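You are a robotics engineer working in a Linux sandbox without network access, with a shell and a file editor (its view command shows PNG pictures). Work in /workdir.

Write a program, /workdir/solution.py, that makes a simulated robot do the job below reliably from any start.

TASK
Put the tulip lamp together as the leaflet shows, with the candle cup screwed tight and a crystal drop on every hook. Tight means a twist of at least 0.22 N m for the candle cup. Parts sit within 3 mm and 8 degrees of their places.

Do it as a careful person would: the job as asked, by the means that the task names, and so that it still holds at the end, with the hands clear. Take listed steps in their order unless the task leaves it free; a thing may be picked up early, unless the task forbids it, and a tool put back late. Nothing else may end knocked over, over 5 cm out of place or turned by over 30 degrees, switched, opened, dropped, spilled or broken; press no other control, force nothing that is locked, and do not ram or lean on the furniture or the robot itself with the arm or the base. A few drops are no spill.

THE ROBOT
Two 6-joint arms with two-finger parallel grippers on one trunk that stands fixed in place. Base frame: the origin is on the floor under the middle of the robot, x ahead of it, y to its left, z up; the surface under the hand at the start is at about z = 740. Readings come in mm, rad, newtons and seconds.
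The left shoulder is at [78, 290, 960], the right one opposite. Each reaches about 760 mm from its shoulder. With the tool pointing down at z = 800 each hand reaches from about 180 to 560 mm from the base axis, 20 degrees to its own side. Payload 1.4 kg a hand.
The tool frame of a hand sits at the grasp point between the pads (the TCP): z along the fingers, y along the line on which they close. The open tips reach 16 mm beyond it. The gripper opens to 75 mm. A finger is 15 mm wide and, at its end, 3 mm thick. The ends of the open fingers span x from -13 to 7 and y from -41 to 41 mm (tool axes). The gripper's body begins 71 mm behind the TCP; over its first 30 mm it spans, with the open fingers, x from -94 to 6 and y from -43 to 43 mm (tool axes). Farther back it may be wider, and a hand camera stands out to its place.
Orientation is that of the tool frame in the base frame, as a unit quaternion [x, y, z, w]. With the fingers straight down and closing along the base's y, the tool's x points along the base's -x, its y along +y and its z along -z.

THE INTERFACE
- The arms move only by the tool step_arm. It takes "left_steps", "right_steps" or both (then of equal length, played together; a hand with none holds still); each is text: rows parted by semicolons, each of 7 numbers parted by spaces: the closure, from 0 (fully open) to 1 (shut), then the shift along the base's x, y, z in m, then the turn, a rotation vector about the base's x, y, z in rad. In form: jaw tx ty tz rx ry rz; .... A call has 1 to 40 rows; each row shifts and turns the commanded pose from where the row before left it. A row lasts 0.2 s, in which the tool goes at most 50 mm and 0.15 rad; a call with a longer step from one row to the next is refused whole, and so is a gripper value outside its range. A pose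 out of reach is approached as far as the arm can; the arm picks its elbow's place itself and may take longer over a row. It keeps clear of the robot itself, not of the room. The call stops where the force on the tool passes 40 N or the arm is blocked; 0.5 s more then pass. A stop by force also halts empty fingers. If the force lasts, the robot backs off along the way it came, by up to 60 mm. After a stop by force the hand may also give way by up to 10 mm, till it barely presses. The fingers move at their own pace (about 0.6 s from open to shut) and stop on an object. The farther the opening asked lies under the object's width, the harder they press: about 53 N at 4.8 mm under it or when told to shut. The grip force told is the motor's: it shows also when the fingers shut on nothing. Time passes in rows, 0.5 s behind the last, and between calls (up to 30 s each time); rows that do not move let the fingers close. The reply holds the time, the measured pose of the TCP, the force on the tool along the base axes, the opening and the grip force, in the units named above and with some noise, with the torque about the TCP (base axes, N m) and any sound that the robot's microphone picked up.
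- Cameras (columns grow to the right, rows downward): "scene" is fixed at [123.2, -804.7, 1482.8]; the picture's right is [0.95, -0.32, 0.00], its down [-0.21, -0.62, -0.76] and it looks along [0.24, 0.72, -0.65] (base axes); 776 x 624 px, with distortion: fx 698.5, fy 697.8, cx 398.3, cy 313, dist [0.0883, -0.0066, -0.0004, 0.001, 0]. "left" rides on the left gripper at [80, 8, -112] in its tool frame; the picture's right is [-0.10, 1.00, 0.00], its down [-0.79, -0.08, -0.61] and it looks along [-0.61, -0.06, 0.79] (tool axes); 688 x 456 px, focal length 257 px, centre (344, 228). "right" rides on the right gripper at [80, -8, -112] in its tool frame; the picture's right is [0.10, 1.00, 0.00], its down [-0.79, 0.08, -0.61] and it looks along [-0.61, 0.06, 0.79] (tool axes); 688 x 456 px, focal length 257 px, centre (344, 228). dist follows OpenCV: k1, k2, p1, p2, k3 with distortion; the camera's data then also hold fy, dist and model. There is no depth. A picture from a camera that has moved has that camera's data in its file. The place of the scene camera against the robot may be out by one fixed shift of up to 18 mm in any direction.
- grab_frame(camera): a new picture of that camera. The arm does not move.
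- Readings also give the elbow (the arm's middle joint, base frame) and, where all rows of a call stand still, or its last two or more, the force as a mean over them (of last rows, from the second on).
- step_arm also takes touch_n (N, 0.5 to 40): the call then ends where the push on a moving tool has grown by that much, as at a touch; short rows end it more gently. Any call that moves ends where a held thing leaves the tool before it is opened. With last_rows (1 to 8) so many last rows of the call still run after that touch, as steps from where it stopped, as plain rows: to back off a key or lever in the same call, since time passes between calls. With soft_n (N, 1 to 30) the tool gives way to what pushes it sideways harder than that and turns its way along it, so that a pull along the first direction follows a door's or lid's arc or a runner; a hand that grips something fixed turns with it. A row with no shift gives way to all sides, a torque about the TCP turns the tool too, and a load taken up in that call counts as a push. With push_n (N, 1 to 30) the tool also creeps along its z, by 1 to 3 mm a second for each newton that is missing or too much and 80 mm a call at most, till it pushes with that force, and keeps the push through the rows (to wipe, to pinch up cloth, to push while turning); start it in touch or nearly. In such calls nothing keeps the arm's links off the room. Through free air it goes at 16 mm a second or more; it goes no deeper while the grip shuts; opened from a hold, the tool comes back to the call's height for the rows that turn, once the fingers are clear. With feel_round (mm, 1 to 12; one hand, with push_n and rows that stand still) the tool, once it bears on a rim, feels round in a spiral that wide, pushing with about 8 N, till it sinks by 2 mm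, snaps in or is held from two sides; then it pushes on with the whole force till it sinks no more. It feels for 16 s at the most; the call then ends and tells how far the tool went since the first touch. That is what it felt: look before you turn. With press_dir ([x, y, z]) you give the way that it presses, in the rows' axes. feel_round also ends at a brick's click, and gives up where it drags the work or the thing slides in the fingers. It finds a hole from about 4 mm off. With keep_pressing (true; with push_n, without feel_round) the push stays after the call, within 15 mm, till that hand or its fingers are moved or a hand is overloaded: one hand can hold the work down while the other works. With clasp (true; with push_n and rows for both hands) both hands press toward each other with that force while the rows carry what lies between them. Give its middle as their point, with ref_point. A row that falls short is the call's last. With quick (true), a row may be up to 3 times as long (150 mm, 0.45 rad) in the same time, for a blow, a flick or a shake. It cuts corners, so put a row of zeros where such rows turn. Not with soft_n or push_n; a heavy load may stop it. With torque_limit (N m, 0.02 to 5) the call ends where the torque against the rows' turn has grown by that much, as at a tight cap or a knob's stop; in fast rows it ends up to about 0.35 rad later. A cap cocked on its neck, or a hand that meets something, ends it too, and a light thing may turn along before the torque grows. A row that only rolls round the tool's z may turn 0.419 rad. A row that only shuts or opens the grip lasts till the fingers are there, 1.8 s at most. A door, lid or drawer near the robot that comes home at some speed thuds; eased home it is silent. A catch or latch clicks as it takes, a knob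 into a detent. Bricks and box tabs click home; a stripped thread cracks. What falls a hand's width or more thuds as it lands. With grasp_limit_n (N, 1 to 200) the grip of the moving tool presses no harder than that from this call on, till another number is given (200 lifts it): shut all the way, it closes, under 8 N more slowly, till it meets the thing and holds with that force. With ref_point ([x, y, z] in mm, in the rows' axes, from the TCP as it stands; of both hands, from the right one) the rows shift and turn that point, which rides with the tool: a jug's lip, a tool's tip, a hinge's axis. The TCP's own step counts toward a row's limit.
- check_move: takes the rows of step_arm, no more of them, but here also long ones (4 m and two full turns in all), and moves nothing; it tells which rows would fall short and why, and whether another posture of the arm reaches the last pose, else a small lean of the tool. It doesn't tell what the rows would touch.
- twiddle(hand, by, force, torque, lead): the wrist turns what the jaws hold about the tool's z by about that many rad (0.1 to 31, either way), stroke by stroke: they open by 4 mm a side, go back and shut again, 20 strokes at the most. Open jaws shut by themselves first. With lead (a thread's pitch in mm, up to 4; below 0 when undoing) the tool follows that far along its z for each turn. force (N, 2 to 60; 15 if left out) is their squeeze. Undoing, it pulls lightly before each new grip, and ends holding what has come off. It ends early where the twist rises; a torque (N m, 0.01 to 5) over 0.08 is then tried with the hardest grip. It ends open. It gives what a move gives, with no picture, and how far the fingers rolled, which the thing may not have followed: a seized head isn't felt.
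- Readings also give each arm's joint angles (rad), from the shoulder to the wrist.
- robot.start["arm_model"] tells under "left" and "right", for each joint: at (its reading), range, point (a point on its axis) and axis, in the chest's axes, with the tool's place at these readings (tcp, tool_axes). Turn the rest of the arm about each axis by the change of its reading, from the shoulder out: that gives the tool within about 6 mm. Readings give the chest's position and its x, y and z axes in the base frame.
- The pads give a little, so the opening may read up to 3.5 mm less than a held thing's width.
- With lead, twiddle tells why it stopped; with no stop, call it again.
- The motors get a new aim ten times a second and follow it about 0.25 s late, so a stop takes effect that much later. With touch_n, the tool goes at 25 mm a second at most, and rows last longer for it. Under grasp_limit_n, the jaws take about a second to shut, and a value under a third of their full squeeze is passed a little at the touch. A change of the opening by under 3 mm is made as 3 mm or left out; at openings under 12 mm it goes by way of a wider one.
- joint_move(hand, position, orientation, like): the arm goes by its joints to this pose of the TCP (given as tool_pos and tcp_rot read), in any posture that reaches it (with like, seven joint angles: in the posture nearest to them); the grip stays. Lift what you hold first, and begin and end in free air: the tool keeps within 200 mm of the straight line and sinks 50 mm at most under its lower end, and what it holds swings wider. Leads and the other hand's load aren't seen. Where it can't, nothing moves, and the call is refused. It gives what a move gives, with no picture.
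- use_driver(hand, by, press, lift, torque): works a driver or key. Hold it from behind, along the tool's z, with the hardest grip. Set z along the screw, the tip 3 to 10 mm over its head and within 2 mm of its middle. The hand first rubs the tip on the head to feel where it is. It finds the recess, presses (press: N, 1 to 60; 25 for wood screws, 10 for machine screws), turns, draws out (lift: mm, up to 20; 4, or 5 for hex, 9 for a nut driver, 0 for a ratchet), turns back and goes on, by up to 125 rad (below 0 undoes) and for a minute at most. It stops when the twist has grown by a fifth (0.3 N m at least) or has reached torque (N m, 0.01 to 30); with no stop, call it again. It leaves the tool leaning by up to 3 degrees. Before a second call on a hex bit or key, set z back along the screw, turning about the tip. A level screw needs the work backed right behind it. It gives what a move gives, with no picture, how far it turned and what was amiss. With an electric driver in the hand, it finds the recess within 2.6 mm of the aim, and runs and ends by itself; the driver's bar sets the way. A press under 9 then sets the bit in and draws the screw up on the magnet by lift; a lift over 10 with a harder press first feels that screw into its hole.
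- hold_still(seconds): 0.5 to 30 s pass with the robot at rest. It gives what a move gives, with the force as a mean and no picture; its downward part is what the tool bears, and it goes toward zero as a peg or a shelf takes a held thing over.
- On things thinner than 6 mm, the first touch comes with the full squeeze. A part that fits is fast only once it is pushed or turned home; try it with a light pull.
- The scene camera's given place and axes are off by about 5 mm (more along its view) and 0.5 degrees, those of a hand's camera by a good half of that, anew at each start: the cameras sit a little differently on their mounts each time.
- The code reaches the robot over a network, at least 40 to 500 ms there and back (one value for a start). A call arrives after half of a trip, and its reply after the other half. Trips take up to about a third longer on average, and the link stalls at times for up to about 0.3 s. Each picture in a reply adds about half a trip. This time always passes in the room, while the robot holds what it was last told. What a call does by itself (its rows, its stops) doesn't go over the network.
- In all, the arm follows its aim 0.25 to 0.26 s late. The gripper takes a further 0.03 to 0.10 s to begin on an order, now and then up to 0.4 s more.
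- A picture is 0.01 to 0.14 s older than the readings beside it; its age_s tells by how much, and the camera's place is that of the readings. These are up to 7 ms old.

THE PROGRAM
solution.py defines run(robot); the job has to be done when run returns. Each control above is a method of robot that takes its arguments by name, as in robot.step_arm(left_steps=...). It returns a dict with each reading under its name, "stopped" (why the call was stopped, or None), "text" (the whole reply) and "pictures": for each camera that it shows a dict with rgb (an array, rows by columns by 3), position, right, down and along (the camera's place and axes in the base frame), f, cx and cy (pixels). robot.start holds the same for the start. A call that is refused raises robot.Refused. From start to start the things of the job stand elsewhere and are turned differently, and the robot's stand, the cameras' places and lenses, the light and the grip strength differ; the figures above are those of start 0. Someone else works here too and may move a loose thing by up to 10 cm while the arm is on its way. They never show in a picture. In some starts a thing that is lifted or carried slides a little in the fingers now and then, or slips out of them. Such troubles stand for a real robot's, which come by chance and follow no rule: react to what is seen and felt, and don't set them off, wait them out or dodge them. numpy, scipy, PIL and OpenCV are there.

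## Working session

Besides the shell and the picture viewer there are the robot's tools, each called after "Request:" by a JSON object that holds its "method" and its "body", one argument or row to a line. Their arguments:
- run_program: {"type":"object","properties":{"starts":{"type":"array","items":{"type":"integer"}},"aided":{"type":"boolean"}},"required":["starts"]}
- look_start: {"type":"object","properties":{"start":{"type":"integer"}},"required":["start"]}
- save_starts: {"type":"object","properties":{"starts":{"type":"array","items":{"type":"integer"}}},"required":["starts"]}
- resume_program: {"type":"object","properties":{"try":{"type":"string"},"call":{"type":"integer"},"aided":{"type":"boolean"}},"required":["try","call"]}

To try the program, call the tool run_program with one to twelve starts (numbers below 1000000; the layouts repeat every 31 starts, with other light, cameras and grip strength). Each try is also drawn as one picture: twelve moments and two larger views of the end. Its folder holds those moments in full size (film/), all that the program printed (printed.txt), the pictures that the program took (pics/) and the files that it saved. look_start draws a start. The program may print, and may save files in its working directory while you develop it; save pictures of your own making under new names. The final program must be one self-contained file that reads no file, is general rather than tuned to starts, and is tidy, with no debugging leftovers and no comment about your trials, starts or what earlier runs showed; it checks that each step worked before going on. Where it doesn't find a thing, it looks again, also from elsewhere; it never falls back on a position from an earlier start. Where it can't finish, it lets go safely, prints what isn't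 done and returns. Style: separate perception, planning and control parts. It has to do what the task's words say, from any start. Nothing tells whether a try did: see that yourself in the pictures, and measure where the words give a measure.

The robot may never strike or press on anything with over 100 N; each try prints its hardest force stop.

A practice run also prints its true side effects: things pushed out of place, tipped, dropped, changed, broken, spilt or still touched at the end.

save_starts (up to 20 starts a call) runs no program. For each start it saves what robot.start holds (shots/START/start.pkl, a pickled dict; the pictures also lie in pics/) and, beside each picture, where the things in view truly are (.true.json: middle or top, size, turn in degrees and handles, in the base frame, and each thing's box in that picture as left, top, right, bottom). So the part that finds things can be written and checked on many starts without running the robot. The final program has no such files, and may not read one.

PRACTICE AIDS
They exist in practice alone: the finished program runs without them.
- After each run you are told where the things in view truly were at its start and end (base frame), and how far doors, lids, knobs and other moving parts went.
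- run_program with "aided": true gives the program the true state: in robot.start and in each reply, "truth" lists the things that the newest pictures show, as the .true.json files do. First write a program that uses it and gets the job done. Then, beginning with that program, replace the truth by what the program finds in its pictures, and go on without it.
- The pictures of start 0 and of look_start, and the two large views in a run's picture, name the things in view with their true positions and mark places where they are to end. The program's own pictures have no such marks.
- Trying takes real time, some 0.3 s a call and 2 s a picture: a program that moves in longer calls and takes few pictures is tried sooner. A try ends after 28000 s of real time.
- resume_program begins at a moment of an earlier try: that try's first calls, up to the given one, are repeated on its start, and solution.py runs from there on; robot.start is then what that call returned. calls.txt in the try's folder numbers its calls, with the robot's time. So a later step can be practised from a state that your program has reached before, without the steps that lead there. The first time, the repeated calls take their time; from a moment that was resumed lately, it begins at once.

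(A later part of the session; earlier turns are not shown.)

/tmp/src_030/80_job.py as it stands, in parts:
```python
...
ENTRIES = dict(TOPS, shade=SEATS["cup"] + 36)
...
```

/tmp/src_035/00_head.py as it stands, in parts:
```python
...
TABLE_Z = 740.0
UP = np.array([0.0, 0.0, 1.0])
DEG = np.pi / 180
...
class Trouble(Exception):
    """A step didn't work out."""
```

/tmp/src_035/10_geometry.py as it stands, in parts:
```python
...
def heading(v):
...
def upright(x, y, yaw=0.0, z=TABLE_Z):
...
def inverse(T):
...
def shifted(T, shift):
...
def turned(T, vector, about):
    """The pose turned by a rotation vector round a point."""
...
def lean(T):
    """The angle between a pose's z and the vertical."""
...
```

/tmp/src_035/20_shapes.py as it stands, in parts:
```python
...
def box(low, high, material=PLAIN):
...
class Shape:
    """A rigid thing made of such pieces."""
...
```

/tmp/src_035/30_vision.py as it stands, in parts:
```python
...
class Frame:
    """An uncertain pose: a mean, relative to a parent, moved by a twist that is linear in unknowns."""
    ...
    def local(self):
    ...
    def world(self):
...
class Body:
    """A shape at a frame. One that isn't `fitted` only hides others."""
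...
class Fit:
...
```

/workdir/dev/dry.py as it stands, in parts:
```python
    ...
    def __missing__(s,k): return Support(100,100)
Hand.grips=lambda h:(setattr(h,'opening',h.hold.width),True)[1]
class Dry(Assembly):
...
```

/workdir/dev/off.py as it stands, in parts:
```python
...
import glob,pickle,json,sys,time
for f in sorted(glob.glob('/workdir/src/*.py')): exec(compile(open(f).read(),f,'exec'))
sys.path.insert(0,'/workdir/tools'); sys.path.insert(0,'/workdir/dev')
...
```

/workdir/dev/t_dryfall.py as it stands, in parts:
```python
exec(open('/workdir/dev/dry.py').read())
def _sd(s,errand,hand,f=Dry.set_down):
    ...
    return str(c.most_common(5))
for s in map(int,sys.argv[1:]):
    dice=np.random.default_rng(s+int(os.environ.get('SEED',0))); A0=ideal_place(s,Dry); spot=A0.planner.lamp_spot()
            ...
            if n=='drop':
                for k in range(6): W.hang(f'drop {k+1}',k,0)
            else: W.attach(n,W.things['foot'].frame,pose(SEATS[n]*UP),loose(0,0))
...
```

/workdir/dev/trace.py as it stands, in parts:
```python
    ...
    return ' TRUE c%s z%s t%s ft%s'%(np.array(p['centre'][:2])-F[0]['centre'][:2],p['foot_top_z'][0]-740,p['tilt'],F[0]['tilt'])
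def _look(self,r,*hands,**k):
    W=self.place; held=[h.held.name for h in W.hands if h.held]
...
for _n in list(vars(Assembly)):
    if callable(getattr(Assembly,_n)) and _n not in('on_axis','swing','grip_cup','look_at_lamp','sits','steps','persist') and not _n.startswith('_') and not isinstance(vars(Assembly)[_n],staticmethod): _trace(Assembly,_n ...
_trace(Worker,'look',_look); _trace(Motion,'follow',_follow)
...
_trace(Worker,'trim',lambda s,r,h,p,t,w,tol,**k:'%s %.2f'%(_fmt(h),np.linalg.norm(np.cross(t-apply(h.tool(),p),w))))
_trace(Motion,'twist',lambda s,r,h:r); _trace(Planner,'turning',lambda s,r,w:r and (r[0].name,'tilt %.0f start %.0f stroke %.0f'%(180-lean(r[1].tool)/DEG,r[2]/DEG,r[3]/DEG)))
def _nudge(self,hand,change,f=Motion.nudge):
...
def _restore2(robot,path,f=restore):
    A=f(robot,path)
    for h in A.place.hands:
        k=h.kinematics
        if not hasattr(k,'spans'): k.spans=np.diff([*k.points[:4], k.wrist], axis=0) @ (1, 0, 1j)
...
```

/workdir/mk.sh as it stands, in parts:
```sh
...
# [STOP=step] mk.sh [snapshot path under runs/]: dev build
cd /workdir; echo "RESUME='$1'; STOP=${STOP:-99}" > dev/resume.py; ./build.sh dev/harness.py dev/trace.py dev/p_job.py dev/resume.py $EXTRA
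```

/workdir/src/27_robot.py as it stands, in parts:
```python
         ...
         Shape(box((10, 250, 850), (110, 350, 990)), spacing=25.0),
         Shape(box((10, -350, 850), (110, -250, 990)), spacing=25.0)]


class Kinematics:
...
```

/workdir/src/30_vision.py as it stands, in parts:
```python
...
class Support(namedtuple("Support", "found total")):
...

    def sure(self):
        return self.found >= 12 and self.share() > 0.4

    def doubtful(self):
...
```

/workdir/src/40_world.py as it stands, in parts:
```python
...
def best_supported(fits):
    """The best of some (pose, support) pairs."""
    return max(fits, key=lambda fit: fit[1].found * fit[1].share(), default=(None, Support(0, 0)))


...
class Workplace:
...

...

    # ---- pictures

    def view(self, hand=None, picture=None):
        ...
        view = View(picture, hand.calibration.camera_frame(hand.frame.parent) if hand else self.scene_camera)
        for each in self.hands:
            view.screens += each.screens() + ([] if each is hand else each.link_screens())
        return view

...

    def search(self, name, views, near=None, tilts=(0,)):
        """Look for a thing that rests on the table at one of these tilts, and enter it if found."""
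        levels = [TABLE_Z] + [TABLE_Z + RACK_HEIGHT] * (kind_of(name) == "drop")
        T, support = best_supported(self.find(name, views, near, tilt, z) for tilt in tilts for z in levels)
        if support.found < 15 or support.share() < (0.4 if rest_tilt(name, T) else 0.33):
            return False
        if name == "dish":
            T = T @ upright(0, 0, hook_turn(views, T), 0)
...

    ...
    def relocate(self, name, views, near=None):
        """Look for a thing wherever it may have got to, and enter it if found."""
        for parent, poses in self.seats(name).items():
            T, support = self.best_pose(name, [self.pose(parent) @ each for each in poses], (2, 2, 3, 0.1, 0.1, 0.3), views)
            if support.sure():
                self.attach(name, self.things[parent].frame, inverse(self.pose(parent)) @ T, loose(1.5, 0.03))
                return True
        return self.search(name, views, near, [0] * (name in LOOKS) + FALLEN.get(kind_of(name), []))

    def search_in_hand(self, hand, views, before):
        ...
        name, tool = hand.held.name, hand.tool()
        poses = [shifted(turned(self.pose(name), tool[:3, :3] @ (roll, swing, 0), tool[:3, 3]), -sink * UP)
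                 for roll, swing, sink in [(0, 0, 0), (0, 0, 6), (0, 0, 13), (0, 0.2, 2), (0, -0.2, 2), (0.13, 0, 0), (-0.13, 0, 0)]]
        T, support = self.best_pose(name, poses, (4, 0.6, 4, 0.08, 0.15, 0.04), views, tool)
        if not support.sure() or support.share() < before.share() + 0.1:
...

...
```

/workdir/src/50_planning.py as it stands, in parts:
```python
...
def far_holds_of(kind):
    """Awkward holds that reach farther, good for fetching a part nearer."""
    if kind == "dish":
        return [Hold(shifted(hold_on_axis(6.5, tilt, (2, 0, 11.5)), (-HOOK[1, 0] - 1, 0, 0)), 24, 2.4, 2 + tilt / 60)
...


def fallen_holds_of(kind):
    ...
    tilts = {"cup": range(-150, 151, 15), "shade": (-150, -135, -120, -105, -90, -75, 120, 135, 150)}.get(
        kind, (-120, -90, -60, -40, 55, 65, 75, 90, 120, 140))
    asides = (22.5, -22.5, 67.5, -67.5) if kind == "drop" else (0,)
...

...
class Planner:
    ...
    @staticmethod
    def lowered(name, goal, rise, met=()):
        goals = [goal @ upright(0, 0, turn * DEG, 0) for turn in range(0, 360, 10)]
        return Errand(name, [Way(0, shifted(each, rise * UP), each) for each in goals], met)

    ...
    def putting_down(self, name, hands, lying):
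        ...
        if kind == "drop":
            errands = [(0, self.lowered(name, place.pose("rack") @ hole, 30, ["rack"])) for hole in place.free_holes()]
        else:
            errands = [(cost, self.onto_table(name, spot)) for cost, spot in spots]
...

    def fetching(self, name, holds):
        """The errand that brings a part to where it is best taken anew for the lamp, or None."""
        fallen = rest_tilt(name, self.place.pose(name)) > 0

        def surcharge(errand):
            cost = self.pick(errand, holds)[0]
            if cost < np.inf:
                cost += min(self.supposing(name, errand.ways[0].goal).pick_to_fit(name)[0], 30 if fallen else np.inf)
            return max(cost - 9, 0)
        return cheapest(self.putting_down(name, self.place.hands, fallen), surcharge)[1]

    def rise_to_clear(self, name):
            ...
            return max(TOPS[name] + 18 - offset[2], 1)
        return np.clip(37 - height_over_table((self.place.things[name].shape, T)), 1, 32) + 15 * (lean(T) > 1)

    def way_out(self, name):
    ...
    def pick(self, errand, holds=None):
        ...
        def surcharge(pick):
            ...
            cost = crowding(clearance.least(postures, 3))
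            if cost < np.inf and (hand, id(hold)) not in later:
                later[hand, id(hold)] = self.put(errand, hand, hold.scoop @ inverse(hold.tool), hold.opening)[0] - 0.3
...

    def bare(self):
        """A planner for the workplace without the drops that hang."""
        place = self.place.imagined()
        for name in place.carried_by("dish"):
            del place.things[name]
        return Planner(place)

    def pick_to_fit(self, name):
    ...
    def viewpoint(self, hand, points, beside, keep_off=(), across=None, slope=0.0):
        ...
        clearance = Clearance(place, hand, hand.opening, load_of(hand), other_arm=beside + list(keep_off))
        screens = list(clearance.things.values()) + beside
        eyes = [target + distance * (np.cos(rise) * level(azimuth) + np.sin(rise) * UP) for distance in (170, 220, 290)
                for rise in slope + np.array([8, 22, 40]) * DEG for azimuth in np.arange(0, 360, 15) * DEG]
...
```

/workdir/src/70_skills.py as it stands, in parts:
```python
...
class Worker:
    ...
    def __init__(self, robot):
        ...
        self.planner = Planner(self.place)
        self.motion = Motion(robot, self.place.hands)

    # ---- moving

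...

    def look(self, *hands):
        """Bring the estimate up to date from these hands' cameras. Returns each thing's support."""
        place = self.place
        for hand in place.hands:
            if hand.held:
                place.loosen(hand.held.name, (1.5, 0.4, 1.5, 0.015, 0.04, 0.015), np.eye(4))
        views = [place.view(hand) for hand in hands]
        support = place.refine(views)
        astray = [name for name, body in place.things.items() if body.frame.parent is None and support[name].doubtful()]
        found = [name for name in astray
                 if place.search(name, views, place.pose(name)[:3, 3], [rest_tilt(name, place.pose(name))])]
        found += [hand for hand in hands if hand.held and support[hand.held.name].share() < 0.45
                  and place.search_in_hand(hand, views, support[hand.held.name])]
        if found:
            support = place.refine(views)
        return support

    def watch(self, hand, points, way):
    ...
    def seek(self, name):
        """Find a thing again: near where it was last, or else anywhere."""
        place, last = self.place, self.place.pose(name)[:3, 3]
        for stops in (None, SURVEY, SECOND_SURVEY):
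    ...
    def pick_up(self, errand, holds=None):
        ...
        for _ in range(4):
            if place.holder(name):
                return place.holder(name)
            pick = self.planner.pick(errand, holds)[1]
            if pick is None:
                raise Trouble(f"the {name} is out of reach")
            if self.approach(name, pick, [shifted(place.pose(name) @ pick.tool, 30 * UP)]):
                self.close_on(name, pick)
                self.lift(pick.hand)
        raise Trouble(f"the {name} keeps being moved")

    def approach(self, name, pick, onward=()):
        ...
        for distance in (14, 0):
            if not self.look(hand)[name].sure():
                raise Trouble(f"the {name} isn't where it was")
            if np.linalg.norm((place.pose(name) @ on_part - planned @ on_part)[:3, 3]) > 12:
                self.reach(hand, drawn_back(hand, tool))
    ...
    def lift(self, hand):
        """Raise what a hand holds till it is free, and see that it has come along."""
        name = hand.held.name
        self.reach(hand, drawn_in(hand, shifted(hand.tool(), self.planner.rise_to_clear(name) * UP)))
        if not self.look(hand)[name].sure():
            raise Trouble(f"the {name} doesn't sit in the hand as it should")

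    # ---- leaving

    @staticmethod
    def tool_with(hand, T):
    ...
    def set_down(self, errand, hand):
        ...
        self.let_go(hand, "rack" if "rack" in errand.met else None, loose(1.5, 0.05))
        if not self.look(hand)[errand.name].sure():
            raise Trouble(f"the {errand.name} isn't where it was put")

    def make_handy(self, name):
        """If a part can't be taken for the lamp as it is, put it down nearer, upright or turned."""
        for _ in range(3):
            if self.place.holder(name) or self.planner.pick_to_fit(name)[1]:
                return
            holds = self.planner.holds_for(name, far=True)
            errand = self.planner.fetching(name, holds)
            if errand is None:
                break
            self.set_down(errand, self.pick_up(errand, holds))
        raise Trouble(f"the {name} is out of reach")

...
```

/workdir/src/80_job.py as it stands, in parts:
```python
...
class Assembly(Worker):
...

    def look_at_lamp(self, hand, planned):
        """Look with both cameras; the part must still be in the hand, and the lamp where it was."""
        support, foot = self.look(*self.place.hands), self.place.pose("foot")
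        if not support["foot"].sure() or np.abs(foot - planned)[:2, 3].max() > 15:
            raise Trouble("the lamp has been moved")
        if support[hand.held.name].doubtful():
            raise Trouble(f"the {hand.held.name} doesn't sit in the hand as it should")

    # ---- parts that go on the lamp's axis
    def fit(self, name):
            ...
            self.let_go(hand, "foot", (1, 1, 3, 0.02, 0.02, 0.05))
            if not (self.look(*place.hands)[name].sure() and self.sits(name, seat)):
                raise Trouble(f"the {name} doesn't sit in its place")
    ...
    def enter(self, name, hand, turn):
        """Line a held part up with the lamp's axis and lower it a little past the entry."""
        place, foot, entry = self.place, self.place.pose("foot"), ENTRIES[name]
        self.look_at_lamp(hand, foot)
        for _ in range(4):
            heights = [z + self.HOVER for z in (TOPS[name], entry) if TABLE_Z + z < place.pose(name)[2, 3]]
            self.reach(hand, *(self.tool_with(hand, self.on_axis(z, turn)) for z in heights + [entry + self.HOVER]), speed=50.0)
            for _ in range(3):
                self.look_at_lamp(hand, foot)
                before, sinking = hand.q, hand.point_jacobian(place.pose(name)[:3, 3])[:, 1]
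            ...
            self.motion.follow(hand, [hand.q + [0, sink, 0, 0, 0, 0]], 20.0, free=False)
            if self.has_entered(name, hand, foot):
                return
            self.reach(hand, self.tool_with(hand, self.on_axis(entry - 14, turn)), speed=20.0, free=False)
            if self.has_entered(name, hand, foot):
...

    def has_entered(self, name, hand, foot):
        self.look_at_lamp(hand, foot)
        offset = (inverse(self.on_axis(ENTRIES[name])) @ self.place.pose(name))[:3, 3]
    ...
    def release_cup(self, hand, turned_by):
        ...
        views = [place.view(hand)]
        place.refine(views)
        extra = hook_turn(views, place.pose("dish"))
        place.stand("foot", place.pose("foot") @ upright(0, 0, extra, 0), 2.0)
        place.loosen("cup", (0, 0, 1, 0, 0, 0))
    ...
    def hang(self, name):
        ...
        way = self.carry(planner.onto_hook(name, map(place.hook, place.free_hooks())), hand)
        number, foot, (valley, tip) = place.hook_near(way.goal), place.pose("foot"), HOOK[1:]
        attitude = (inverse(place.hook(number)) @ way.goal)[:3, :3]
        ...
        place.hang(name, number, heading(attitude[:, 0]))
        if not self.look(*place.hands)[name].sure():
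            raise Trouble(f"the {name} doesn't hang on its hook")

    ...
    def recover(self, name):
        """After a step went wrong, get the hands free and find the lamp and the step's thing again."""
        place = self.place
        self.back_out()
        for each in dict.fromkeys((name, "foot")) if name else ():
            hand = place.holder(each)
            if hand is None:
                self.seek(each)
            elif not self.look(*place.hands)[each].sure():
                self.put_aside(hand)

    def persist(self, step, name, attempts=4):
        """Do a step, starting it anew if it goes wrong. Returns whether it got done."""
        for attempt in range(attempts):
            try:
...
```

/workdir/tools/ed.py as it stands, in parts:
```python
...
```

View /workdir/view/m.png

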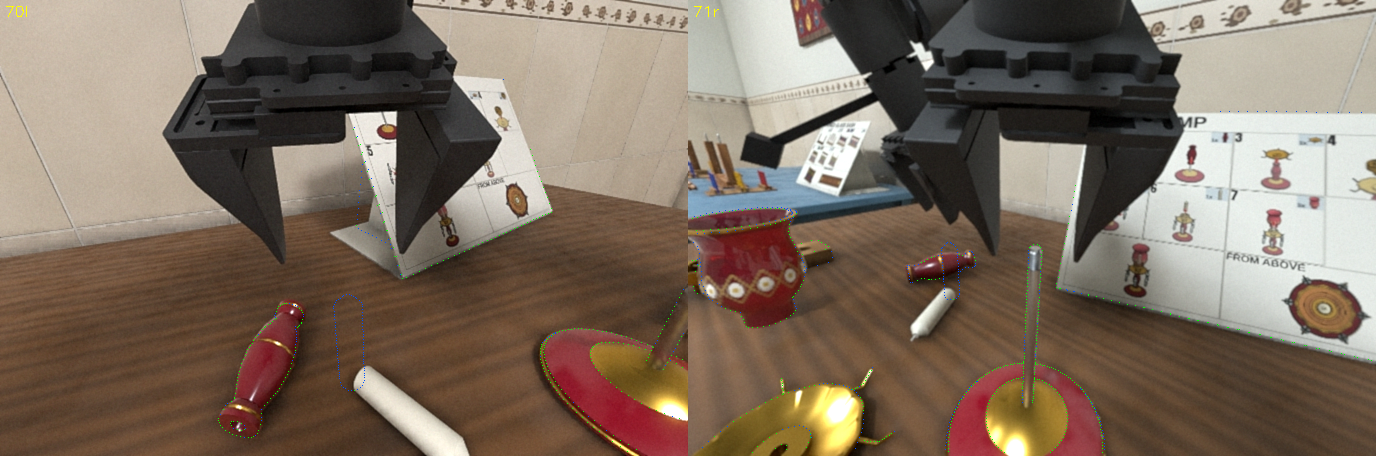

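```bash
cd /workdir && rm -rf /tmp/src_038 && cp -r src /tmp/src_038 && python3 - <<'E'
import sys; sys.path.insert(0,'tools')
from ed import sub
sub('src/30_vision.py',
'''    def sure(self):
        return self.found >= 12 and self.share() > 0.4
''','''    def weight(self):
        return self.found * self.share()

    def sure(self):
        return self.found >= 12 and self.share() > 0.4
''')
sub('src/40_world.py',
'''key=lambda fit: fit[1].found * fit[1].share(), default=(None, Support(0, 0)))
''','''key=lambda fit: fit[1].weight(), default=(None, Support(0, 0)))


def convincing(name, T, support):
    """Whether a thing that was searched for is really there. The many edges of a drop often meet others by chance."""
    if kind_of(name) == "drop":
        return support.found > 0.45 * support.total + 15
    return support.found >= 15 and support.share() > (0.4 if rest_tilt(name, T) else 0.33)
''',
'''    # ---- pictures
''','''    def unsettle(self):
        """Allow for held things sliding in the fingers, and for fallen ones rolling."""
        for name, body in self.things.items():
            if self.holder(name):
                self.loosen(name, (1.5, 0.4, 1.5, 0.015, 0.04, 0.015), np.eye(4))
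            elif body.frame.parent is None and rest_tilt(name, self.pose(name)):
                self.stand(name, self.pose(name), 4.0)

    # ---- pictures
''',
'''        for each in self.hands:
            view.screens += each.screens()''','''        view.screens = [Body("trunk", shape, Frame(np.eye(4)), fitted=False) for shape in TRUNK]
        for each in self.hands:
            view.screens += each.screens()''',
'''    def search(self, name, views, near=None, tilts=(0,)):
        """Look for a thing that rests on the table at one of these tilts, and enter it if found."""
        levels = [TABLE_Z] + [TABLE_Z + RACK_HEIGHT] * (kind_of(name) == "drop")
        T, support = best_supported(self.find(name, views, near, tilt, z) for tilt in tilts for z in levels)
        if support.found < 15 or support.share() < (0.4 if rest_tilt(name, T) else 0.33):
            return False
''','''    def search(self, name, views, near=None, tilts=(0,), rival=Support(0, 0)):
        """Look for a thing that rests on the table at one of these tilts, and enter it if it shows better than a rival."""
        levels = [TABLE_Z] + [TABLE_Z + RACK_HEIGHT] * (kind_of(name) == "drop")
        T, support = best_supported(self.find(name, views, near, tilt, z) for tilt in tilts for z in levels)
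        if not convincing(name, T, support) or support.share() < rival.share() + 0.08:
            return False
''',
'''        """Look for a thing wherever it may have got to, and enter it if found."""
        for parent, poses in self.seats(name).items():
            T, support = self.best_pose(name, [self.pose(parent) @ each for each in poses], (2, 2, 3, 0.1, 0.1, 0.3), views)
            if support.sure():
                self.attach(name, self.things[parent].frame, inverse(self.pose(parent)) @ T, loose(1.5, 0.03))
                return True
        return self.search(name, views, near, [0] * (name in LOOKS) + FALLEN.get(kind_of(name), []))
''','''        """Look for a thing wherever it may have got to, and enter it where it shows best."""
        rival = Support(0, 0)
        for parent, poses in self.seats(name).items():
            T, support = self.best_pose(name, [self.pose(parent) @ each for each in poses], (2, 2, 3, 0.1, 0.1, 0.3), views)
            if support.sure() and convincing(name, T, support) and support.weight() > rival.weight():
                self.attach(name, self.things[parent].frame, inverse(self.pose(parent)) @ T, loose(1.5, 0.03))
                rival = support
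        return self.search(name, views, near, [0] * (name in LOOKS) + FALLEN.get(kind_of(name), []), rival) or rival.sure()

    def strays(self, support, wanted=None):
        """The things on the table that are missing from their places, or that bear a wanted thing which isn't seen well."""
        return [name for name, body in self.things.items() if body.frame.parent is None
                and (support[name].doubtful() or wanted in self.family(name) and not support[wanted].sure())]
''',
'''        poses = [shifted(turned(self.pose(name), tool[:3, :3] @ (roll, swing, 0), tool[:3, 3]), -sink * UP)
                 for roll, swing, sink in [(0, 0, 0), (0, 0, 6), (0, 0, 13), (0, 0.2, 2), (0, -0.2, 2), (0.13, 0, 0), (-0.13, 0, 0)]]
''','''        slips = [(0, 0, sink) for sink in range(0, 36, 7)] + [(0, 0.2, 2), (0, -0.2, 2), (0.13, 0, 0), (-0.13, 0, 0)]
        poses = [shifted(turned(self.pose(name), tool[:3, :3] @ (roll, swing, 0), tool[:3, 3]), -sink * UP)
                 for roll, swing, sink in slips]
''')
sub('src/50_planning.py',
'''    """Awkward holds that reach farther, good for fetching a part nearer."""
''','''    """Holds that don't suit the lamp, but are good for fetching a part nearer or for turning it."""
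    if kind == "drop":
        return [Hold(hold_on_axis(38, tilt, (0, 0, 7), aside + 22.5), 30, 14.5, tilt / 60)
                for tilt in (0, 15, 30) for aside in (0, 45, 90, 135)]
''',
'''    def lowered(name, goal, rise, met=()):
        goals = [goal @ upright(0, 0, turn * DEG, 0) for turn in range(0, 360, 10)]
''','''    def lowered(name, goal, rise, met=(), turns=range(0, 360, 10)):
        goals = [goal @ upright(0, 0, turn * DEG, 0) for turn in turns]
''',
'''            errands = [(0, self.lowered(name, place.pose("rack") @ hole, 30, ["rack"])) for hole in place.free_holes()]
''','''            errands = [(abs(turn) / 30, self.lowered(name, place.pose("rack") @ hole, 30, ["rack"], (turn, turn + 180)))
                       for hole in place.free_holes(name) for turn in (0, 20, -20, 40, -40, 65, -65, 90)]
''',
'''    def fetching(self, name, holds):
        """The errand that brings a part to where it is best taken anew for the lamp, or None."""
        fallen = rest_tilt(name, self.place.pose(name)) > 0

        def surcharge(errand):
            cost = self.pick(errand, holds)[0]
            if cost < np.inf:
                cost += min(self.supposing(name, errand.ways[0].goal).pick_to_fit(name)[0], 30 if fallen else np.inf)
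            return max(cost - 9, 0)
        return cheapest(self.putting_down(name, self.place.hands, fallen), surcharge)[1]
''','''    def fetching(self, name, making_way_for=None):
        """The errand that brings a part to where it is best taken anew for the lamp, or None."""
        fallen, holds = rest_tilt(name, self.place.pose(name)) > 0, self.holds_for(name, far=True)

        def surcharge(errand):
            cost, later = self.pick(errand, holds)[0], self.supposing(name, errand.ways[0].goal)
            if cost == np.inf or making_way_for and not later.can_lift(making_way_for):
                return np.inf
            return max(cost + min(later.pick_to_fit(name)[0], 30 if fallen else np.inf) - 9, 0)
        return cheapest(self.putting_down(name, self.place.hands, fallen), surcharge)[1]

    def clearing(self, name):
        """The errand that takes away a loose part which keeps the hands from this one, or None."""
        loose_parts = [other for other in SEATS if other != name and self.place.things[other].frame.parent is None]
        errands = (self.fetching(other, name) for other in loose_parts if self.without([other]).can_lift(name))
        return next(filter(None, errands), None)
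''',
'''        return np.clip(37 - height_over_table((self.place.things[name].shape, T)), 1, 32) + 15 * (lean(T) > 1)
''','''        wanted = 47 if lean(T) > 1 else 32
        return np.clip(wanted + 5 - height_over_table((self.place.things[name].shape, T)), 1, wanted)
''',
'''    def bare(self):
        """A planner for the workplace without the drops that hang."""
        place = self.place.imagined()
        for name in place.carried_by("dish"):
            del place.things[name]
        return Planner(place)
''','''    def without(self, names):
        """A planner for the workplace as it would be without these things."""
        place = self.place.imagined()
        for name in names:
            del place.things[name]
        return Planner(place)

    def bare(self):
        return self.without(self.place.carried_by("dish"))

    def can_lift(self, name):
        return bool(self.pick(self.lowered(name, self.place.pose(name), 30, ["rack"]), self.holds_for(name, far=True))[1])
''',
'''        screens = list(clearance.things.values()) + beside
''','''        screens = list(clearance.things.values()) + beside + [(shape, np.eye(4)) for shape in TRUNK]
''')
sub('src/70_skills.py',
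'''        self.motion = Motion(robot, self.place.hands)
''','''        self.motion = Motion(robot, self.place.hands)
        self.handled = []                                       # what has been taken hold of in the present step
''',
'''    def look(self, *hands):
        """Bring the estimate up to date from these hands' cameras. Returns each thing's support."""
        place = self.place
        for hand in place.hands:
            if hand.held:
                place.loosen(hand.held.name, (1.5, 0.4, 1.5, 0.015, 0.04, 0.015), np.eye(4))
        views = [place.view(hand) for hand in hands]
        support = place.refine(views)
        astray = [name for name, body in place.things.items() if body.frame.parent is None and support[name].doubtful()]
        found = [name for name in astray
                 if place.search(name, views, place.pose(name)[:3, 3], [rest_tilt(name, place.pose(name))])]
        found += [hand for hand in hands if hand.held and support[hand.held.name].share() < 0.45
                  and place.search_in_hand(hand, views, support[hand.held.name])]
        if found:
            support = place.refine(views)
        return support
''','''    def look(self, hands, wanted):
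        """Bring the estimate up to date from these hands' cameras, above all of one thing. Returns each thing's support."""
        place = self.place
        place.unsettle()
        views = [place.view(hand) for hand in hands]
        support = place.refine(views)
        found = [name for name in place.strays(support, wanted)
                 if place.search(name, views, place.pose(name)[:3, 3], [rest_tilt(name, place.pose(name))], support[name])]
        found += [hand for hand in hands if hand.held and support[hand.held.name].share() < 0.58
                  and place.search_in_hand(hand, views, support[hand.held.name])]
        return place.refine(views) if found else support

    def sees(self, name, *hands):
        """Whether a look with these hands' cameras, else with both, shows a thing where it is taken to be."""
        return self.look(hands or self.place.hands, name)[name].sure()
''',
'''        """Find a thing again: near where it was last, or else anywhere."""
''','''        """Find a thing again, near where it was last or else anywhere, and whatever it has knocked over."""
''',
'''            place.refine(views)
            if place.relocate(name, views, None if stops else last):
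''','''            for other in place.strays(place.refine(views), name):
                if other != name:
                    place.relocate(other, views, place.pose(other)[:3, 3])
            if place.relocate(name, views, None if stops else last):
''',
'''        for _ in range(4):
            if place.holder(name):
                return place.holder(name)
            pick = self.planner.pick(errand, holds)[1]
''','''        if place.holder(name):
            return place.holder(name)
        self.handled.append(name)
        for _ in range(4):
            pick = self.planner.pick(errand, holds)[1]
''',
'''                self.lift(pick.hand)
''','''                self.lift(pick.hand)
                return pick.hand
''',
'''            if not self.look(hand)[name].sure():
                raise Trouble(f"the {name} isn't where it was")''','''            if not self.sees(name, hand):
                raise Trouble(f"the {name} isn't where it was")''',
'''        name = hand.held.name
        self.reach(hand, drawn_in(hand, shifted(hand.tool(), self.planner.rise_to_clear(name) * UP)))
        if not self.look(hand)[name].sure():
            raise Trouble(f"the {name} doesn't sit in the hand as it should")
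''','''        name = hand.held.name
        for _ in range(2):
            self.reach(hand, drawn_in(hand, shifted(hand.tool(), self.planner.rise_to_clear(name) * UP)))
            if not self.sees(name, hand):
                raise Trouble(f"the {name} doesn't sit in the hand as it should")
            if self.planner.rise_to_clear(name) < 18:
                return
''',
'''        self.look(hand)
        self.reach(hand, self.tool_with(hand, way.start), speed=40.0)
''','''        self.look([hand], errand.name)
        self.reach(hand, self.tool_with(hand, way.start), speed=40.0)
''',
'''        if not self.look(hand)[errand.name].sure():
''','''        if not self.sees(errand.name, hand):
''',
'''        """If a part can't be taken for the lamp as it is, put it down nearer, upright or turned."""
        for _ in range(3):
            if self.place.holder(name) or self.planner.pick_to_fit(name)[1]:
                return
            holds = self.planner.holds_for(name, far=True)
            errand = self.planner.fetching(name, holds)
            if errand is None:
                break
            self.set_down(errand, self.pick_up(errand, holds))
''','''        """If a part can't be taken for the lamp as it is, make room round it, or put it down nearer, upright or turned."""
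        planner = self.planner
        for _ in range(5):
            if self.place.holder(name) or planner.pick_to_fit(name)[1]:
                return
            errand = planner.fetching(name) if planner.can_lift(name) else planner.clearing(name)
            if errand is None:
                break
            self.set_down(errand, self.pick_up(errand, planner.holds_for(errand.name, far=True)))
''')
sub('src/80_job.py',
'''    def look_at_lamp(self, hand, planned):
        """Look with both cameras; the part must still be in the hand, and the lamp where it was."""
        support, foot = self.look(*self.place.hands), self.place.pose("foot")
        if not support["foot"].sure() or np.abs(foot - planned)[:2, 3].max() > 15:
            raise Trouble("the lamp has been moved")
        if support[hand.held.name].doubtful():
            raise Trouble(f"the {hand.held.name} doesn't sit in the hand as it should")
''','''    def situation(self, hand):
        """Where the lamp stands, and where on its part a hand holds."""
        return np.array([self.place.pose("foot")[:3, 3], inverse(hand.held.frame.local())[:3, 3]])

    def look_at_lamp(self, hand, planned):
        """Look with both cameras; the situation must still be about the one planned for."""
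        support = self.look(self.place.hands, "foot")
        moved, slid = np.linalg.norm(self.situation(hand) - planned, axis=1)
        if not support["foot"].sure() or moved > 15:
            raise Trouble("the lamp has been moved")
        if support[hand.held.name].doubtful() or slid > 10:
            raise Trouble(f"the {hand.held.name} doesn't sit in the hand as it should")
''',
'''if not (self.look(*place.hands)[name].sure() and self.sits(name, seat)):''','''if not (self.sees(name) and self.sits(name, seat)):''',
'''        place, foot, entry = self.place, self.place.pose("foot"), ENTRIES[name]
        self.look_at_lamp(hand, foot)
''','''        place, planned, entry = self.place, self.situation(hand), ENTRIES[name]
        self.look_at_lamp(hand, planned)
''',
'''                self.look_at_lamp(hand, foot)
                before,''','''                self.look_at_lamp(hand, planned)
                before,''',
'''            if self.has_entered(name, hand, foot):
                return
            self.reach''','''            if self.has_entered(name, hand, planned):
                return
            self.reach''',
'''            if self.has_entered(name, hand, foot):
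                return
        raise''','''            if self.has_entered(name, hand, planned):
                return
        raise''',
'''    def has_entered(self, name, hand, foot):
        self.look_at_lamp(hand, foot)''','''    def has_entered(self, name, hand, planned):
        self.look_at_lamp(hand, planned)''',
'''        number, foot, (valley, tip) = place.hook_near(way.goal), place.pose("foot"), HOOK[1:]''',
'''        number, planned, (valley, tip) = place.hook_near(way.goal), self.situation(hand), HOOK[1:]''',
'''        self.look_at_lamp(hand, foot)
        self.reach(hand, eye_at(tip + (7, 1)), speed=40.0)
        self.look_at_lamp(hand, foot)
''','''        self.look_at_lamp(hand, planned)
        self.reach(hand, eye_at(tip + (7, 1)), speed=40.0)
        self.look_at_lamp(hand, planned)
''',
'''        self.look_at_lamp(hand, foot)
        self.reach(hand, eye_at(valley - (0, EYE_PLAY))''','''        self.look_at_lamp(hand, planned)
        self.reach(hand, eye_at(valley - (0, EYE_PLAY))''',
'''        if not self.look(*place.hands)[name].sure():
            raise Trouble(f"the {name} doesn't hang''','''        if not self.sees(name):
            raise Trouble(f"the {name} doesn't hang''',
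'''        """After a step went wrong, get the hands free and find the lamp and the step's thing again."""
''','''        """After a step went wrong, get the hands free and find the lamp and the step's things again."""
''',
'''        for each in dict.fromkeys((name, "foot")) if name else ():
''','''        for each in dict.fromkeys(self.handled + [name, "foot"]) if name else ():
''',
'''            elif not self.look(*place.hands)[each].sure():
''','''            elif not (self.sees(each) and each == name):
''',
'''    def persist(self, step, name, attempts=4):
        """Do a step, starting it anew if it goes wrong. Returns whether it got done."""
''','''    def persist(self, step, name, attempts=6):
        """Do a step, starting it anew if it goes wrong. Returns whether it got done."""
        self.handled = []
''')
sub('dev/trace.py',"def _look(self,r,*hands,**k):","def _look(self,r,hands,wanted):",
"not in('on_axis',","not in('on_axis','situation','has_entered',",
"    for h in A.place.hands:\n        k=h.kin","    A.handled=[]\n    for h in A.place.hands:\n        k=h.kin")
E
grep -n "self.look(" src/*.py; cat > /tmp/t1.py <<'E'
exec(open('/workdir/dev/off.py').read())
def trunk(V):
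    for v in V: v.screens=[Body("trunk", shape, Frame(np.eye(4)), fitted=False) for shape in TRUNK]+v.screens
    return V
def relook(run,n,k,wanted):
    A,V=load_state(run,n); W=A.place; V=trunk(V[-k:]); it=iter(V); W.view=lambda h=None:next(it); t=time.time()
    hands=W.hands if k==2 else [min(W.hands,key=lambda h:np.linalg.norm(h.tool()[:3,3]-V[0].frame.world()[:3,3]))]
    s=A.look(hands,wanted); print(run,n,{k:'%.2f/%d'%(v.share(),v.total) for k,v in s.items() if v.total>60},[(h.held.name,inverse(h.held.frame.local())[:3,3].round(),W.pose(h.held.name)[2,3]-740) for h in W.hands if h.held],W.pose('rack')[:2,3],'%.1fs'%(time.time()-t))
if __name__=='__main__':
  relook('038_start2',321,1,'drop 5'); relook('038_start2',326,2,'foot'); relook('038_start10',266,1,'drop 4'); relook('038_start10',271,2,'foot'); relook('038_start3',224,1,'cup')
  for run,n,name in (('038_start2',346,'drop 5'),('038_start2',357,'drop 5'),('038_start3',358,'drop 3')):
    A,V=load_state(run,n); W=A.place; V=trunk(V[-3:]); W.refine(V); print(W.relocate(name,V,W.pose(name)[:3,3]),W.pose(name)[:3,3],lean(W.pose(name))/DEG)
  t=time.time(); P=A.planner; print(P.pick_to_fit(name)[0],P.can_lift(name)); e=P.fetching(name); print(e and (e.ways[0].goal[:3,3],heading(e.ways[0].goal[:,0])/DEG),time.time()-t)
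  A,V=load_state('038_start4',72); W=A.place; V=trunk(V[-3:]); s=W.refine(V); print(W.strays(s,'stem'))
  for n in ('candle','stem'): W.relocate(n,V,W.pose(n)[:3,3])
  t=time.time(); P=A.planner; print(P.can_lift('stem'),time.time()-t); e=P.clearing('stem'); print(e and (e.name,e.ways[0].goal[:3,3]),time.time()-t)
  P=P.supposing(e.name,e.ways[0].goal); print(P.pick_to_fit('stem')[0]); e=P.fetching('stem'); print(e and (e.name,e.ways[0].goal),time.time()-t)
E
python3 /tmp/t1.py
```

```text
src/70_skills.py:131:        return self.look(hands or self.place.hands, name)[name].sure()
src/70_skills.py:255:        self.look([hand], errand.name)
src/80_job.py:30:        support = self.look(self.place.hands, "foot")
038_start2 321 {'rack': '0.69/714', 'leaflet': '0.53/80', 'drop 1': '0.67/134', 'drop 2': '0.61/73', 'drop 3': '0.75/134', 'drop 4': '0.73/182', 'drop 5': '0.64/191'} [('drop 5', array([15., -1., 70.]), np.float64(5.159613031802792))] [ 518.52 -367.45] 0.6s
038_start2 326 {'foot': '0.64/1122', 'shade': '0.62/95', 'dish': '0.61/499', 'rack': '0.75/310', 'leaflet': '0.62/86', 'stem': '0.63/134', 'cup': '0.86/100', 'drop 1': '0.78/65', 'drop 2': '0.70/64', 'drop 3': '0.75/61', 'drop 5': '0.75/393', 'drop 6': '0.69/264'} [('drop 5', array([11., -3., 70.]), np.float64(47.993093250415654))] [ 518.92 -366.89] 1.2s
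038_start10 266 {'rack': '0.74/814', 'leaflet': '0.53/70', 'drop 1': '0.68/75', 'drop 2': '0.73/137', 'drop 3': '0.82/127', 'drop 4': '0.71/198', 'drop 5': '0.77/176', 'drop 6': '0.71/155'} [('drop 4', array([ 5., -0., 72.]), np.float64(6.273184088819903))] [ 527.59 -322.12] 0.6s
038_start10 271 {'foot': '0.46/650', 'shade': '0.49/249', 'dish': '0.55/221', 'rack': '0.29/197', 'stem': '0.48/117', 'drop 4': '0.72/420'} [('drop 4', array([ 2.,  2., 72.]), np.float64(46.70339122025257))] [ 527.66 -321.86] 1.2s
038_start3 224 {'cup': '0.44/258'} [] [ 470.71 -353.23] 0.1s
True [349.67  33.89 746.56] 89.85544560586376
False [ 471.54 -427.    743.68] 17.212149054148888
True [ 412.66 -297.4   744.18] 8.596693182377159
inf True
(array([ 413.73, -296.35,  745.  ]), 18.29329150495527) 8.008967876434326
['stem', 'candle']
False 0.8608841896057129
None 4.241782188415527Traceback (most recent call last):
  File "/tmp/t1.py", line 17, in <module>
    P=P.supposing(e.name,e.ways[0].goal); print(P.pick_to_fit('stem')[0]); e=P.fetching('stem'); print(e and (e.name,e.ways[0].goal),time.time()-t)
                  ^^^^^^
AttributeError: 'NoneType' object has no attribute 'name'
```

```bash
cd /workdir && cat > /tmp/t2.py <<'E'
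src=open('/workdir/dev/t_dryfall.py').read(); exec(src[:src.index('for s in map(int')].replace('Hand.grips','_x'))
A,V=load_state('038_start4',72); W=A.place; V=V[-3:]; s=W.refine(V)
for n in ('candle','stem'): W.relocate(n,V,W.pose(n)[:3,3])
P=A.planner
for o in SEATS:
    if o!='stem': print(o,P.without([o]).can_lift('stem'))
print(P.fetching('shade') is None, P.can_lift('shade'))
del W.things['shade']; print(reasons(A,'stem'))
T=W.pose('stem')
for hand,hold in product(W.hands,P.holds_for('stem')):
  for turn in range(0,360,10):
    tool=T@upright(0,0,turn*DEG,0)@hold.tool; q=hand.posture_for(tool)
    if hand.kinematics.slack(q)>0 and height_over_table((finger_shape(hold.opening),tool))>-2: print(hand.name,hold.opening,turn,'tilt %.0f'%(180-lean(tool)/DEG),'slack %.2f'%hand.kinematics.slack(q),'%.2f'%hand.kinematics.slack(hand.posture_for(shifted(tool,30*UP))),why(Clearance(W,hand,hold.opening,felt=['stem'],grazed=['table']),q))
E
python3 /tmp/t2.py
```

```text
dish False
cup False
candle False
shade False
False True
[('stalk,table', 7), ('ok', 6)]
left 58 180 tilt 33 slack 0.55 0.54 30,finger,candle
left 58 180 tilt 53 slack 0.76 0.76 -2,stalk,table
left 58 190 tilt 54 slack 0.73 0.73 -6,stalk,table
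left 46 160 tilt 39 slack 0.62 0.61 30,finger,candle
left 46 170 tilt 35 slack 0.59 0.59 30,finger,candle
left 46 180 tilt 33 slack 0.56 0.55 30,finger,trunk0
left 46 190 tilt 34 slack 0.52 0.51 31,finger,candle
left 46 200 tilt 38 slack 0.47 0.46 31,finger,candle
left 46 160 tilt 56 slack 0.81 0.81 -7,stalk,table
left 46 170 tilt 54 slack 0.79 0.79 -3,stalk,table
left 46 180 tilt 53 slack 0.77 0.77 1,stalk,table
left 46 190 tilt 54 slack 0.74 0.74 -2,stalk,table
left 46 200 tilt 56 slack 0.71 0.71 -6,stalk,table
```

```bash
cd /workdir && python3 - <<'E'
import sys; sys.path.insert(0,'tools')
from ed import sub
sub('src/50_planning.py',
'''(-120, -90, -60, -40, 55, 65, 75, 90, 120, 140))''','''(-120, -90, -60, -40, 50, 58, 66, 75, 90, 105, 114, 122, 132))''',
'''        return bool(self.pick(self.lowered(name, self.place.pose(name), 30, ["rack"]), self.holds_for(name, far=True))[1])
''','''        errand = self.lowered(name, self.place.pose(name), 30, ["table", "rack"])
        return self.pick(errand, self.holds_for(name, far=True))[1] is not None
''')
E
cat > /tmp/t2.py <<'E'
exec(open('/tmp/t1.py').read().split("if __name__")[0])
A,V=load_state('038_start4',72); W=A.place; V=trunk(V[-3:]); s=W.refine(V)
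for n in ('candle','stem'): W.relocate(n,V,W.pose(n)[:3,3])
t=time.time(); P=A.planner; print(P.can_lift('stem'),time.time()-t); e=P.clearing('stem'); print(e and (e.name,e.ways[0].goal[:3,3]),time.time()-t)
P=P.supposing(e.name,e.ways[0].goal); print(P.pick_to_fit('stem')[0]); e=P.fetching('stem'); print(e and (e.name,e.ways[0].goal),time.time()-t)
A,V=load_state('038_start10',271); W=A.place; V=trunk(V[-2:]); W.search_in_hand(W.hands[1],V,Support(0,0)); W.refine(V); f=Fit(V,list(W.things.values())); f.match(2)
cv2.imwrite('view/m.png',draw(V[0],f,z=3)[450:1150,300:1500])
E
python3 /tmp/t2.py
```

```text
False 0.9577186107635498
('shade', array([440., 180., 740.])) 8.605082035064697
4.639550425683292
('stem', array([[  1.,   0.,   0., 590.],
       [  0.,   1.,   0., 225.],
       [  0.,   0.,   1., 740.],
       [  0.,   0.,   0.,   1.]])) 12.833219766616821
```

View /workdir/view/m.png

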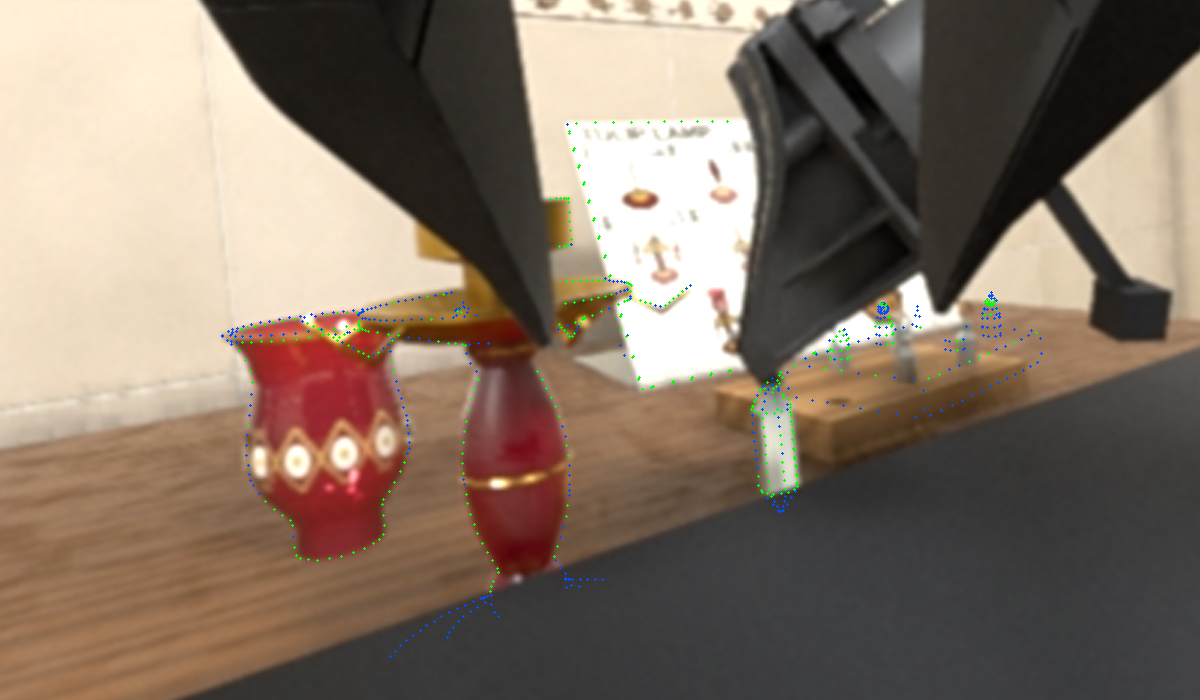

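```bash
cd /workdir && python3 - <<'E'
import sys; sys.path.insert(0,'tools')
from ed import sub
sub('src/27_robot.py','''         Shape(box((10, -350, 850), (110, -250, 990)), spacing=25.0)]
''','''         Shape(box((10, -350, 850), (110, -250, 990)), spacing=25.0)]
TRUNK_SCREENS = [(shape, pose((8, 0, 6))) for shape in TRUNK]  # what it may hide from a camera, with a margin
''')
sub('src/40_world.py','''Frame(np.eye(4)), fitted=False) for shape in TRUNK]''','''Frame(T), fitted=False) for shape, T in TRUNK_SCREENS]''')
sub('src/50_planning.py','''[(shape, np.eye(4)) for shape in TRUNK]
''','''TRUNK_SCREENS
''')
E
timeout 570 tools/dry 13 5 19 30 0 8 | cut -c1-260
```

```text
(no output)
```

```bash
cd /workdir; cut -c1-260 /tmp/a.txt /tmp/b.txt; ps aux | grep t_dry | head
```

```text
13 fo:R60 @484,210 31c st:R60 di:R40* di:R50 cu:L30 (L0 210) D T60 D T60 D T60 D T60 D T60 D ca:L45 sh:L28 663s 137c
19 fo:R30 @395,119 195c st:R60 di:L30 !withd:1,finger,arm0 cu:L0 (L0 210) dr:R48/0 T90 D D T120 D D T120 D ca:L35 FAIL the shade is out of reach 520s 370c
5 fo:L60 @484,-120 31c st:L50 di:R40 cu:L45 (R15 190) D D D T180 D D T60 (R0 40) dr:R55/15 ca:L55 FAIL the shade is out of reach 522s 177c
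30 fo:R30 @394,150 120c st:R50 !withd:-3,finger,arm1 di:L20 cu:L0 (L0 210) D T90 D D T120 D D T120 D ca:L35 FAIL the shade is out of reach 520s 280c
agent     9099  0.0  0.0   4320  2688 ?        S    05:27   0:00 grep t_dry
```

```bash
cd /workdir && cat > /tmp/t2.py <<'E'
exec(open('/workdir/dev/dry.py').read())
for s,spot in ((5,(484,-120)),(19,(395,119)),(30,(394,150))):
    A=ideal_place(s,Dry); W=A.place; W.stand('foot',upright(*spot)); P=A.planner
    for h in W.hands: h.opening=0; put_q(h,posture_at(h,SURVEY[-1]))
    for n in ('stem','dish','cup','candle'): W.attach(n,W.things['foot'].frame,pose(SEATS[n]*UP),loose(0,0))
    for k in range(6): W.hang(f'drop {k+1}',k,0)
    t=time.time(); print(s,W.pose('shade')[:2,3],P.can_lift('shade'),time.time()-t); e=P.fetching('shade'); print(e and e.ways[0].goal[:2,3],time.time()-t)
E
python3 /tmp/t2.py
```

```text
5 [811. 266.] False 0.18954873085021973
[470. 180.] 0.8134362697601318
19 [751. 110.] False 0.22290515899658203
[410. -90.] 1.2015445232391357
30 [725. -48.] False 0.310884952545166
[455. 405.] 1.1461448669433594
```

```bash
cd /workdir && python3 - <<'E'
import sys; sys.path.insert(0,'tools')
from ed import sub
sub('src/50_planning.py',
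'''        errand = self.lowered(name, self.place.pose(name), 30, ["table", "rack"])
        return self.pick(errand, self.holds_for(name, far=True))[1] is not None
''','''        return self.pick(Errand(name, [], ()), self.holds_for(name, far=True))[1] is not None
''',
'''            if cost < np.inf and (hand, id(hold)) not in later:''','''            if cost < np.inf and errand.ways and (hand, id(hold)) not in later:''')
E
python3 /tmp/t2.py; cat > /tmp/t3.py <<'E'
exec(open('/workdir/dev/dry.py').read())
import cProfile,pstats
A=ideal_place(19,Dry)
for h in A.place.hands: h.opening=0; put_q(h,posture_at(h,SURVEY[-1]))
cProfile.run('A.planner.lamp_spot()','/tmp/prof'); pstats.Stats('/tmp/prof').sort_stats('cumtime').print_stats(32)
E
python3 /tmp/t3.py | cut -c1-130 | sed 's#/workdir/src/##' | tail -36; sed -n 1,110p src/10_geometry.py
```

```text
5 [811. 266.] True 0.14206528663635254
[470. 180.] 0.7465167045593262
19 [751. 110.] True 0.14945340156555176
[410. -90.] 1.071101427078247
30 [725. -48.] True 0.16585946083068848
[455. 405.] 0.9727470874786377

   ncalls  tottime  percall  cumtime  percall filename:lineno(function)
        1    0.000    0.000  231.224  231.224 {built-in method builtins.exec}
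        1    0.000    0.000  231.224  231.224 <string>:1(<module>)
        1    0.000    0.000  231.224  231.224 50_planning.py:518(lamp_spot)
    575/1    0.071    0.000  231.211  231.211 50_planning.py:155(cheapest)
       10    0.002    0.000  231.211   23.121 50_planning.py:526(surcharge)
       80    0.115    0.001  228.845    2.861 50_planning.py:369(pick)
       10    0.001    0.000  228.577   22.858 50_planning.py:531(hindrance)
       70    0.016    0.000  226.499    3.236 50_planning.py:440(pick_to_fit)
     2455    0.048    0.000  221.721    0.090 50_planning.py:379(surcharge)
      484    0.920    0.002  200.765    0.415 50_planning.py:393(put)
   329547    0.694    0.000  131.390    0.000 33_calibration.py:110(posture_for)
   329547    1.539    0.000  125.408    0.000 33_calibration.py:34(reading_for)
    35499    0.060    0.000  115.796    0.003 50_planning.py:403(<lambda>)
   567606    1.091    0.000  101.021    0.000 33_calibration.py:27(true_joints)
   567606    2.646    0.000   99.930    0.000 33_calibration.py:22(joint_model)
       10    0.000    0.000   99.735    9.974 50_planning.py:446(next_drop)
       10    0.000    0.000   99.733    9.973 {built-in method builtins.next}
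       20    0.000    0.000   99.733    4.987 50_planning.py:451(<genexpr>)
    42420    0.428    0.000   91.768    0.002 50_planning.py:67(__call__)
  1047331    0.830    0.000   91.203    0.000 50_planning.py:57(gaps)
    37747    0.074    0.000   91.079    0.002 50_planning.py:76(least)
   567606    7.538    0.000   88.993    0.000 27_robot.py:129(weight_torques)
    82352    0.349    0.000   83.092    0.001 50_planning.py:398(postures)
   965848    2.747    0.000   62.685    0.000 50_planning.py:10(gap)
   652446   27.997    0.000   53.930    0.000 27_robot.py:71(chain)
   480962    7.066    0.000   47.556    0.000 20_shapes.py:237(distance)
   329547   11.546    0.000   32.927    0.000 27_robot.py:88(joints)
  5997954    2.875    0.000   32.539    0.000 10_geometry.py:40(rotation)
  5997954   28.714    0.000   28.714    0.000 {Rodrigues}
    42420    0.197    0.000   26.862    0.001 50_planning.py:33(arm_solids)
  4269296   15.468    0.000   15.468    0.000 {method 'reduce' of 'numpy.ufunc' objects}


# ======================================================================
# Geometry
# ======================================================================

def skew(v):
    return np.array([[0, -v[2], v[1]], [v[2], 0, -v[0]], [-v[1], v[0], 0.0]])


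def cross(a, b):
    return np.array([a[1] * b[2] - a[2] * b[1], a[2] * b[0] - a[0] * b[2], a[0] * b[1] - a[1] * b[0]])


def unit(v):
    v = np.asarray(v, float)
    return v / np.maximum(np.linalg.norm(v, axis=-1, keepdims=True), 1e-12)


def wrap(angle, period=2 * np.pi):
    return (angle + period / 2) % period - period / 2


def heading(v):
    return float(np.arctan2(v[1], v[0]))


def level(azimuth):
    """The level unit vector with this heading."""
    return np.array([np.cos(azimuth), np.sin(azimuth), 0.0])


def angle_about(axis, a, b):
    """The turn round a unit axis that leads from vector a toward vector b."""
    return np.arctan2(axis @ cross(a, b), a @ b - (a @ axis) * (b @ axis))


def nearest_rotation(matrix):
    return Rotation.from_matrix(np.array(matrix, float)).as_matrix()


def rotation(vector):
    return cv2.Rodrigues(np.asarray(vector, float))[0]


def rotation_vector(R):
    v = np.array([R[2, 1] - R[1, 2], R[0, 2] - R[2, 0], R[1, 0] - R[0, 1]]) / 2
    sine, cosine = np.sqrt(v @ v), (R[0, 0] + R[1, 1] + R[2, 2] - 1) / 2
    if cosine < -0.99:
        return Rotation.from_matrix(R).as_rotvec()
    return v * (np.arctan2(sine, cosine) / sine) if sine > 1e-9 else v


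def pose(position=(0, 0, 0), R=None):
    T = np.eye(4)
    T[:3, 3] = position
    if R is not None:
        T[:3, :3] = R
    return T


def upright(x, y, yaw=0.0, z=TABLE_Z):
    return pose((x, y, z), rotation(UP * yaw))


def inverse(T):
    return pose(-T[:3, :3].T @ T[:3, 3], T[:3, :3].T)


def adjoint(T):
    """Carries a twist (shift, turn) from a frame's own axes and origin into those of its parent."""
    result = np.zeros((6, 6))
    result[:3, :3] = result[3:, 3:] = T[:3, :3]
    result[:3, 3:] = skew(T[:3, 3]) @ T[:3, :3]
    return result


def apply(T, points):
    return np.asarray(points, float) @ T[:3, :3].T + T[:3, 3]


def shifted(T, shift):
    return pose(T[:3, 3] + shift, T[:3, :3])


def turned(T, vector, about):
    """The pose turned by a rotation vector round a point."""
    R = rotation(vector)
    return pose(about + R @ (T[:3, 3] - about), R @ T[:3, :3])


def difference(A, B):
    """The shift and the turn, in base axes, that lead from pose A to pose B."""
    return np.r_[B[:3, 3] - A[:3, 3], rotation_vector(B[:3, :3] @ A[:3, :3].T)]


def blend(A, B, share):
    d = difference(A, B) * share
    return pose(A[:3, 3] + d[:3], rotation(d[3:]) @ A[:3, :3])


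def lean(T):
    """The angle between a pose's z and the vertical."""
    return float(np.arccos(np.clip(T[2, 2], -1, 1)))


def tool_axes(azimuth, tilt, roll=0.0):
    """Fingers tilted from straight down toward a heading, then rolled round themselves."""
    return (rotation(UP * azimuth) @ rotation([0, -tilt, 0]) @ np.diag([-1.0, 1, -1])
            @ rotation(UP * roll))
```

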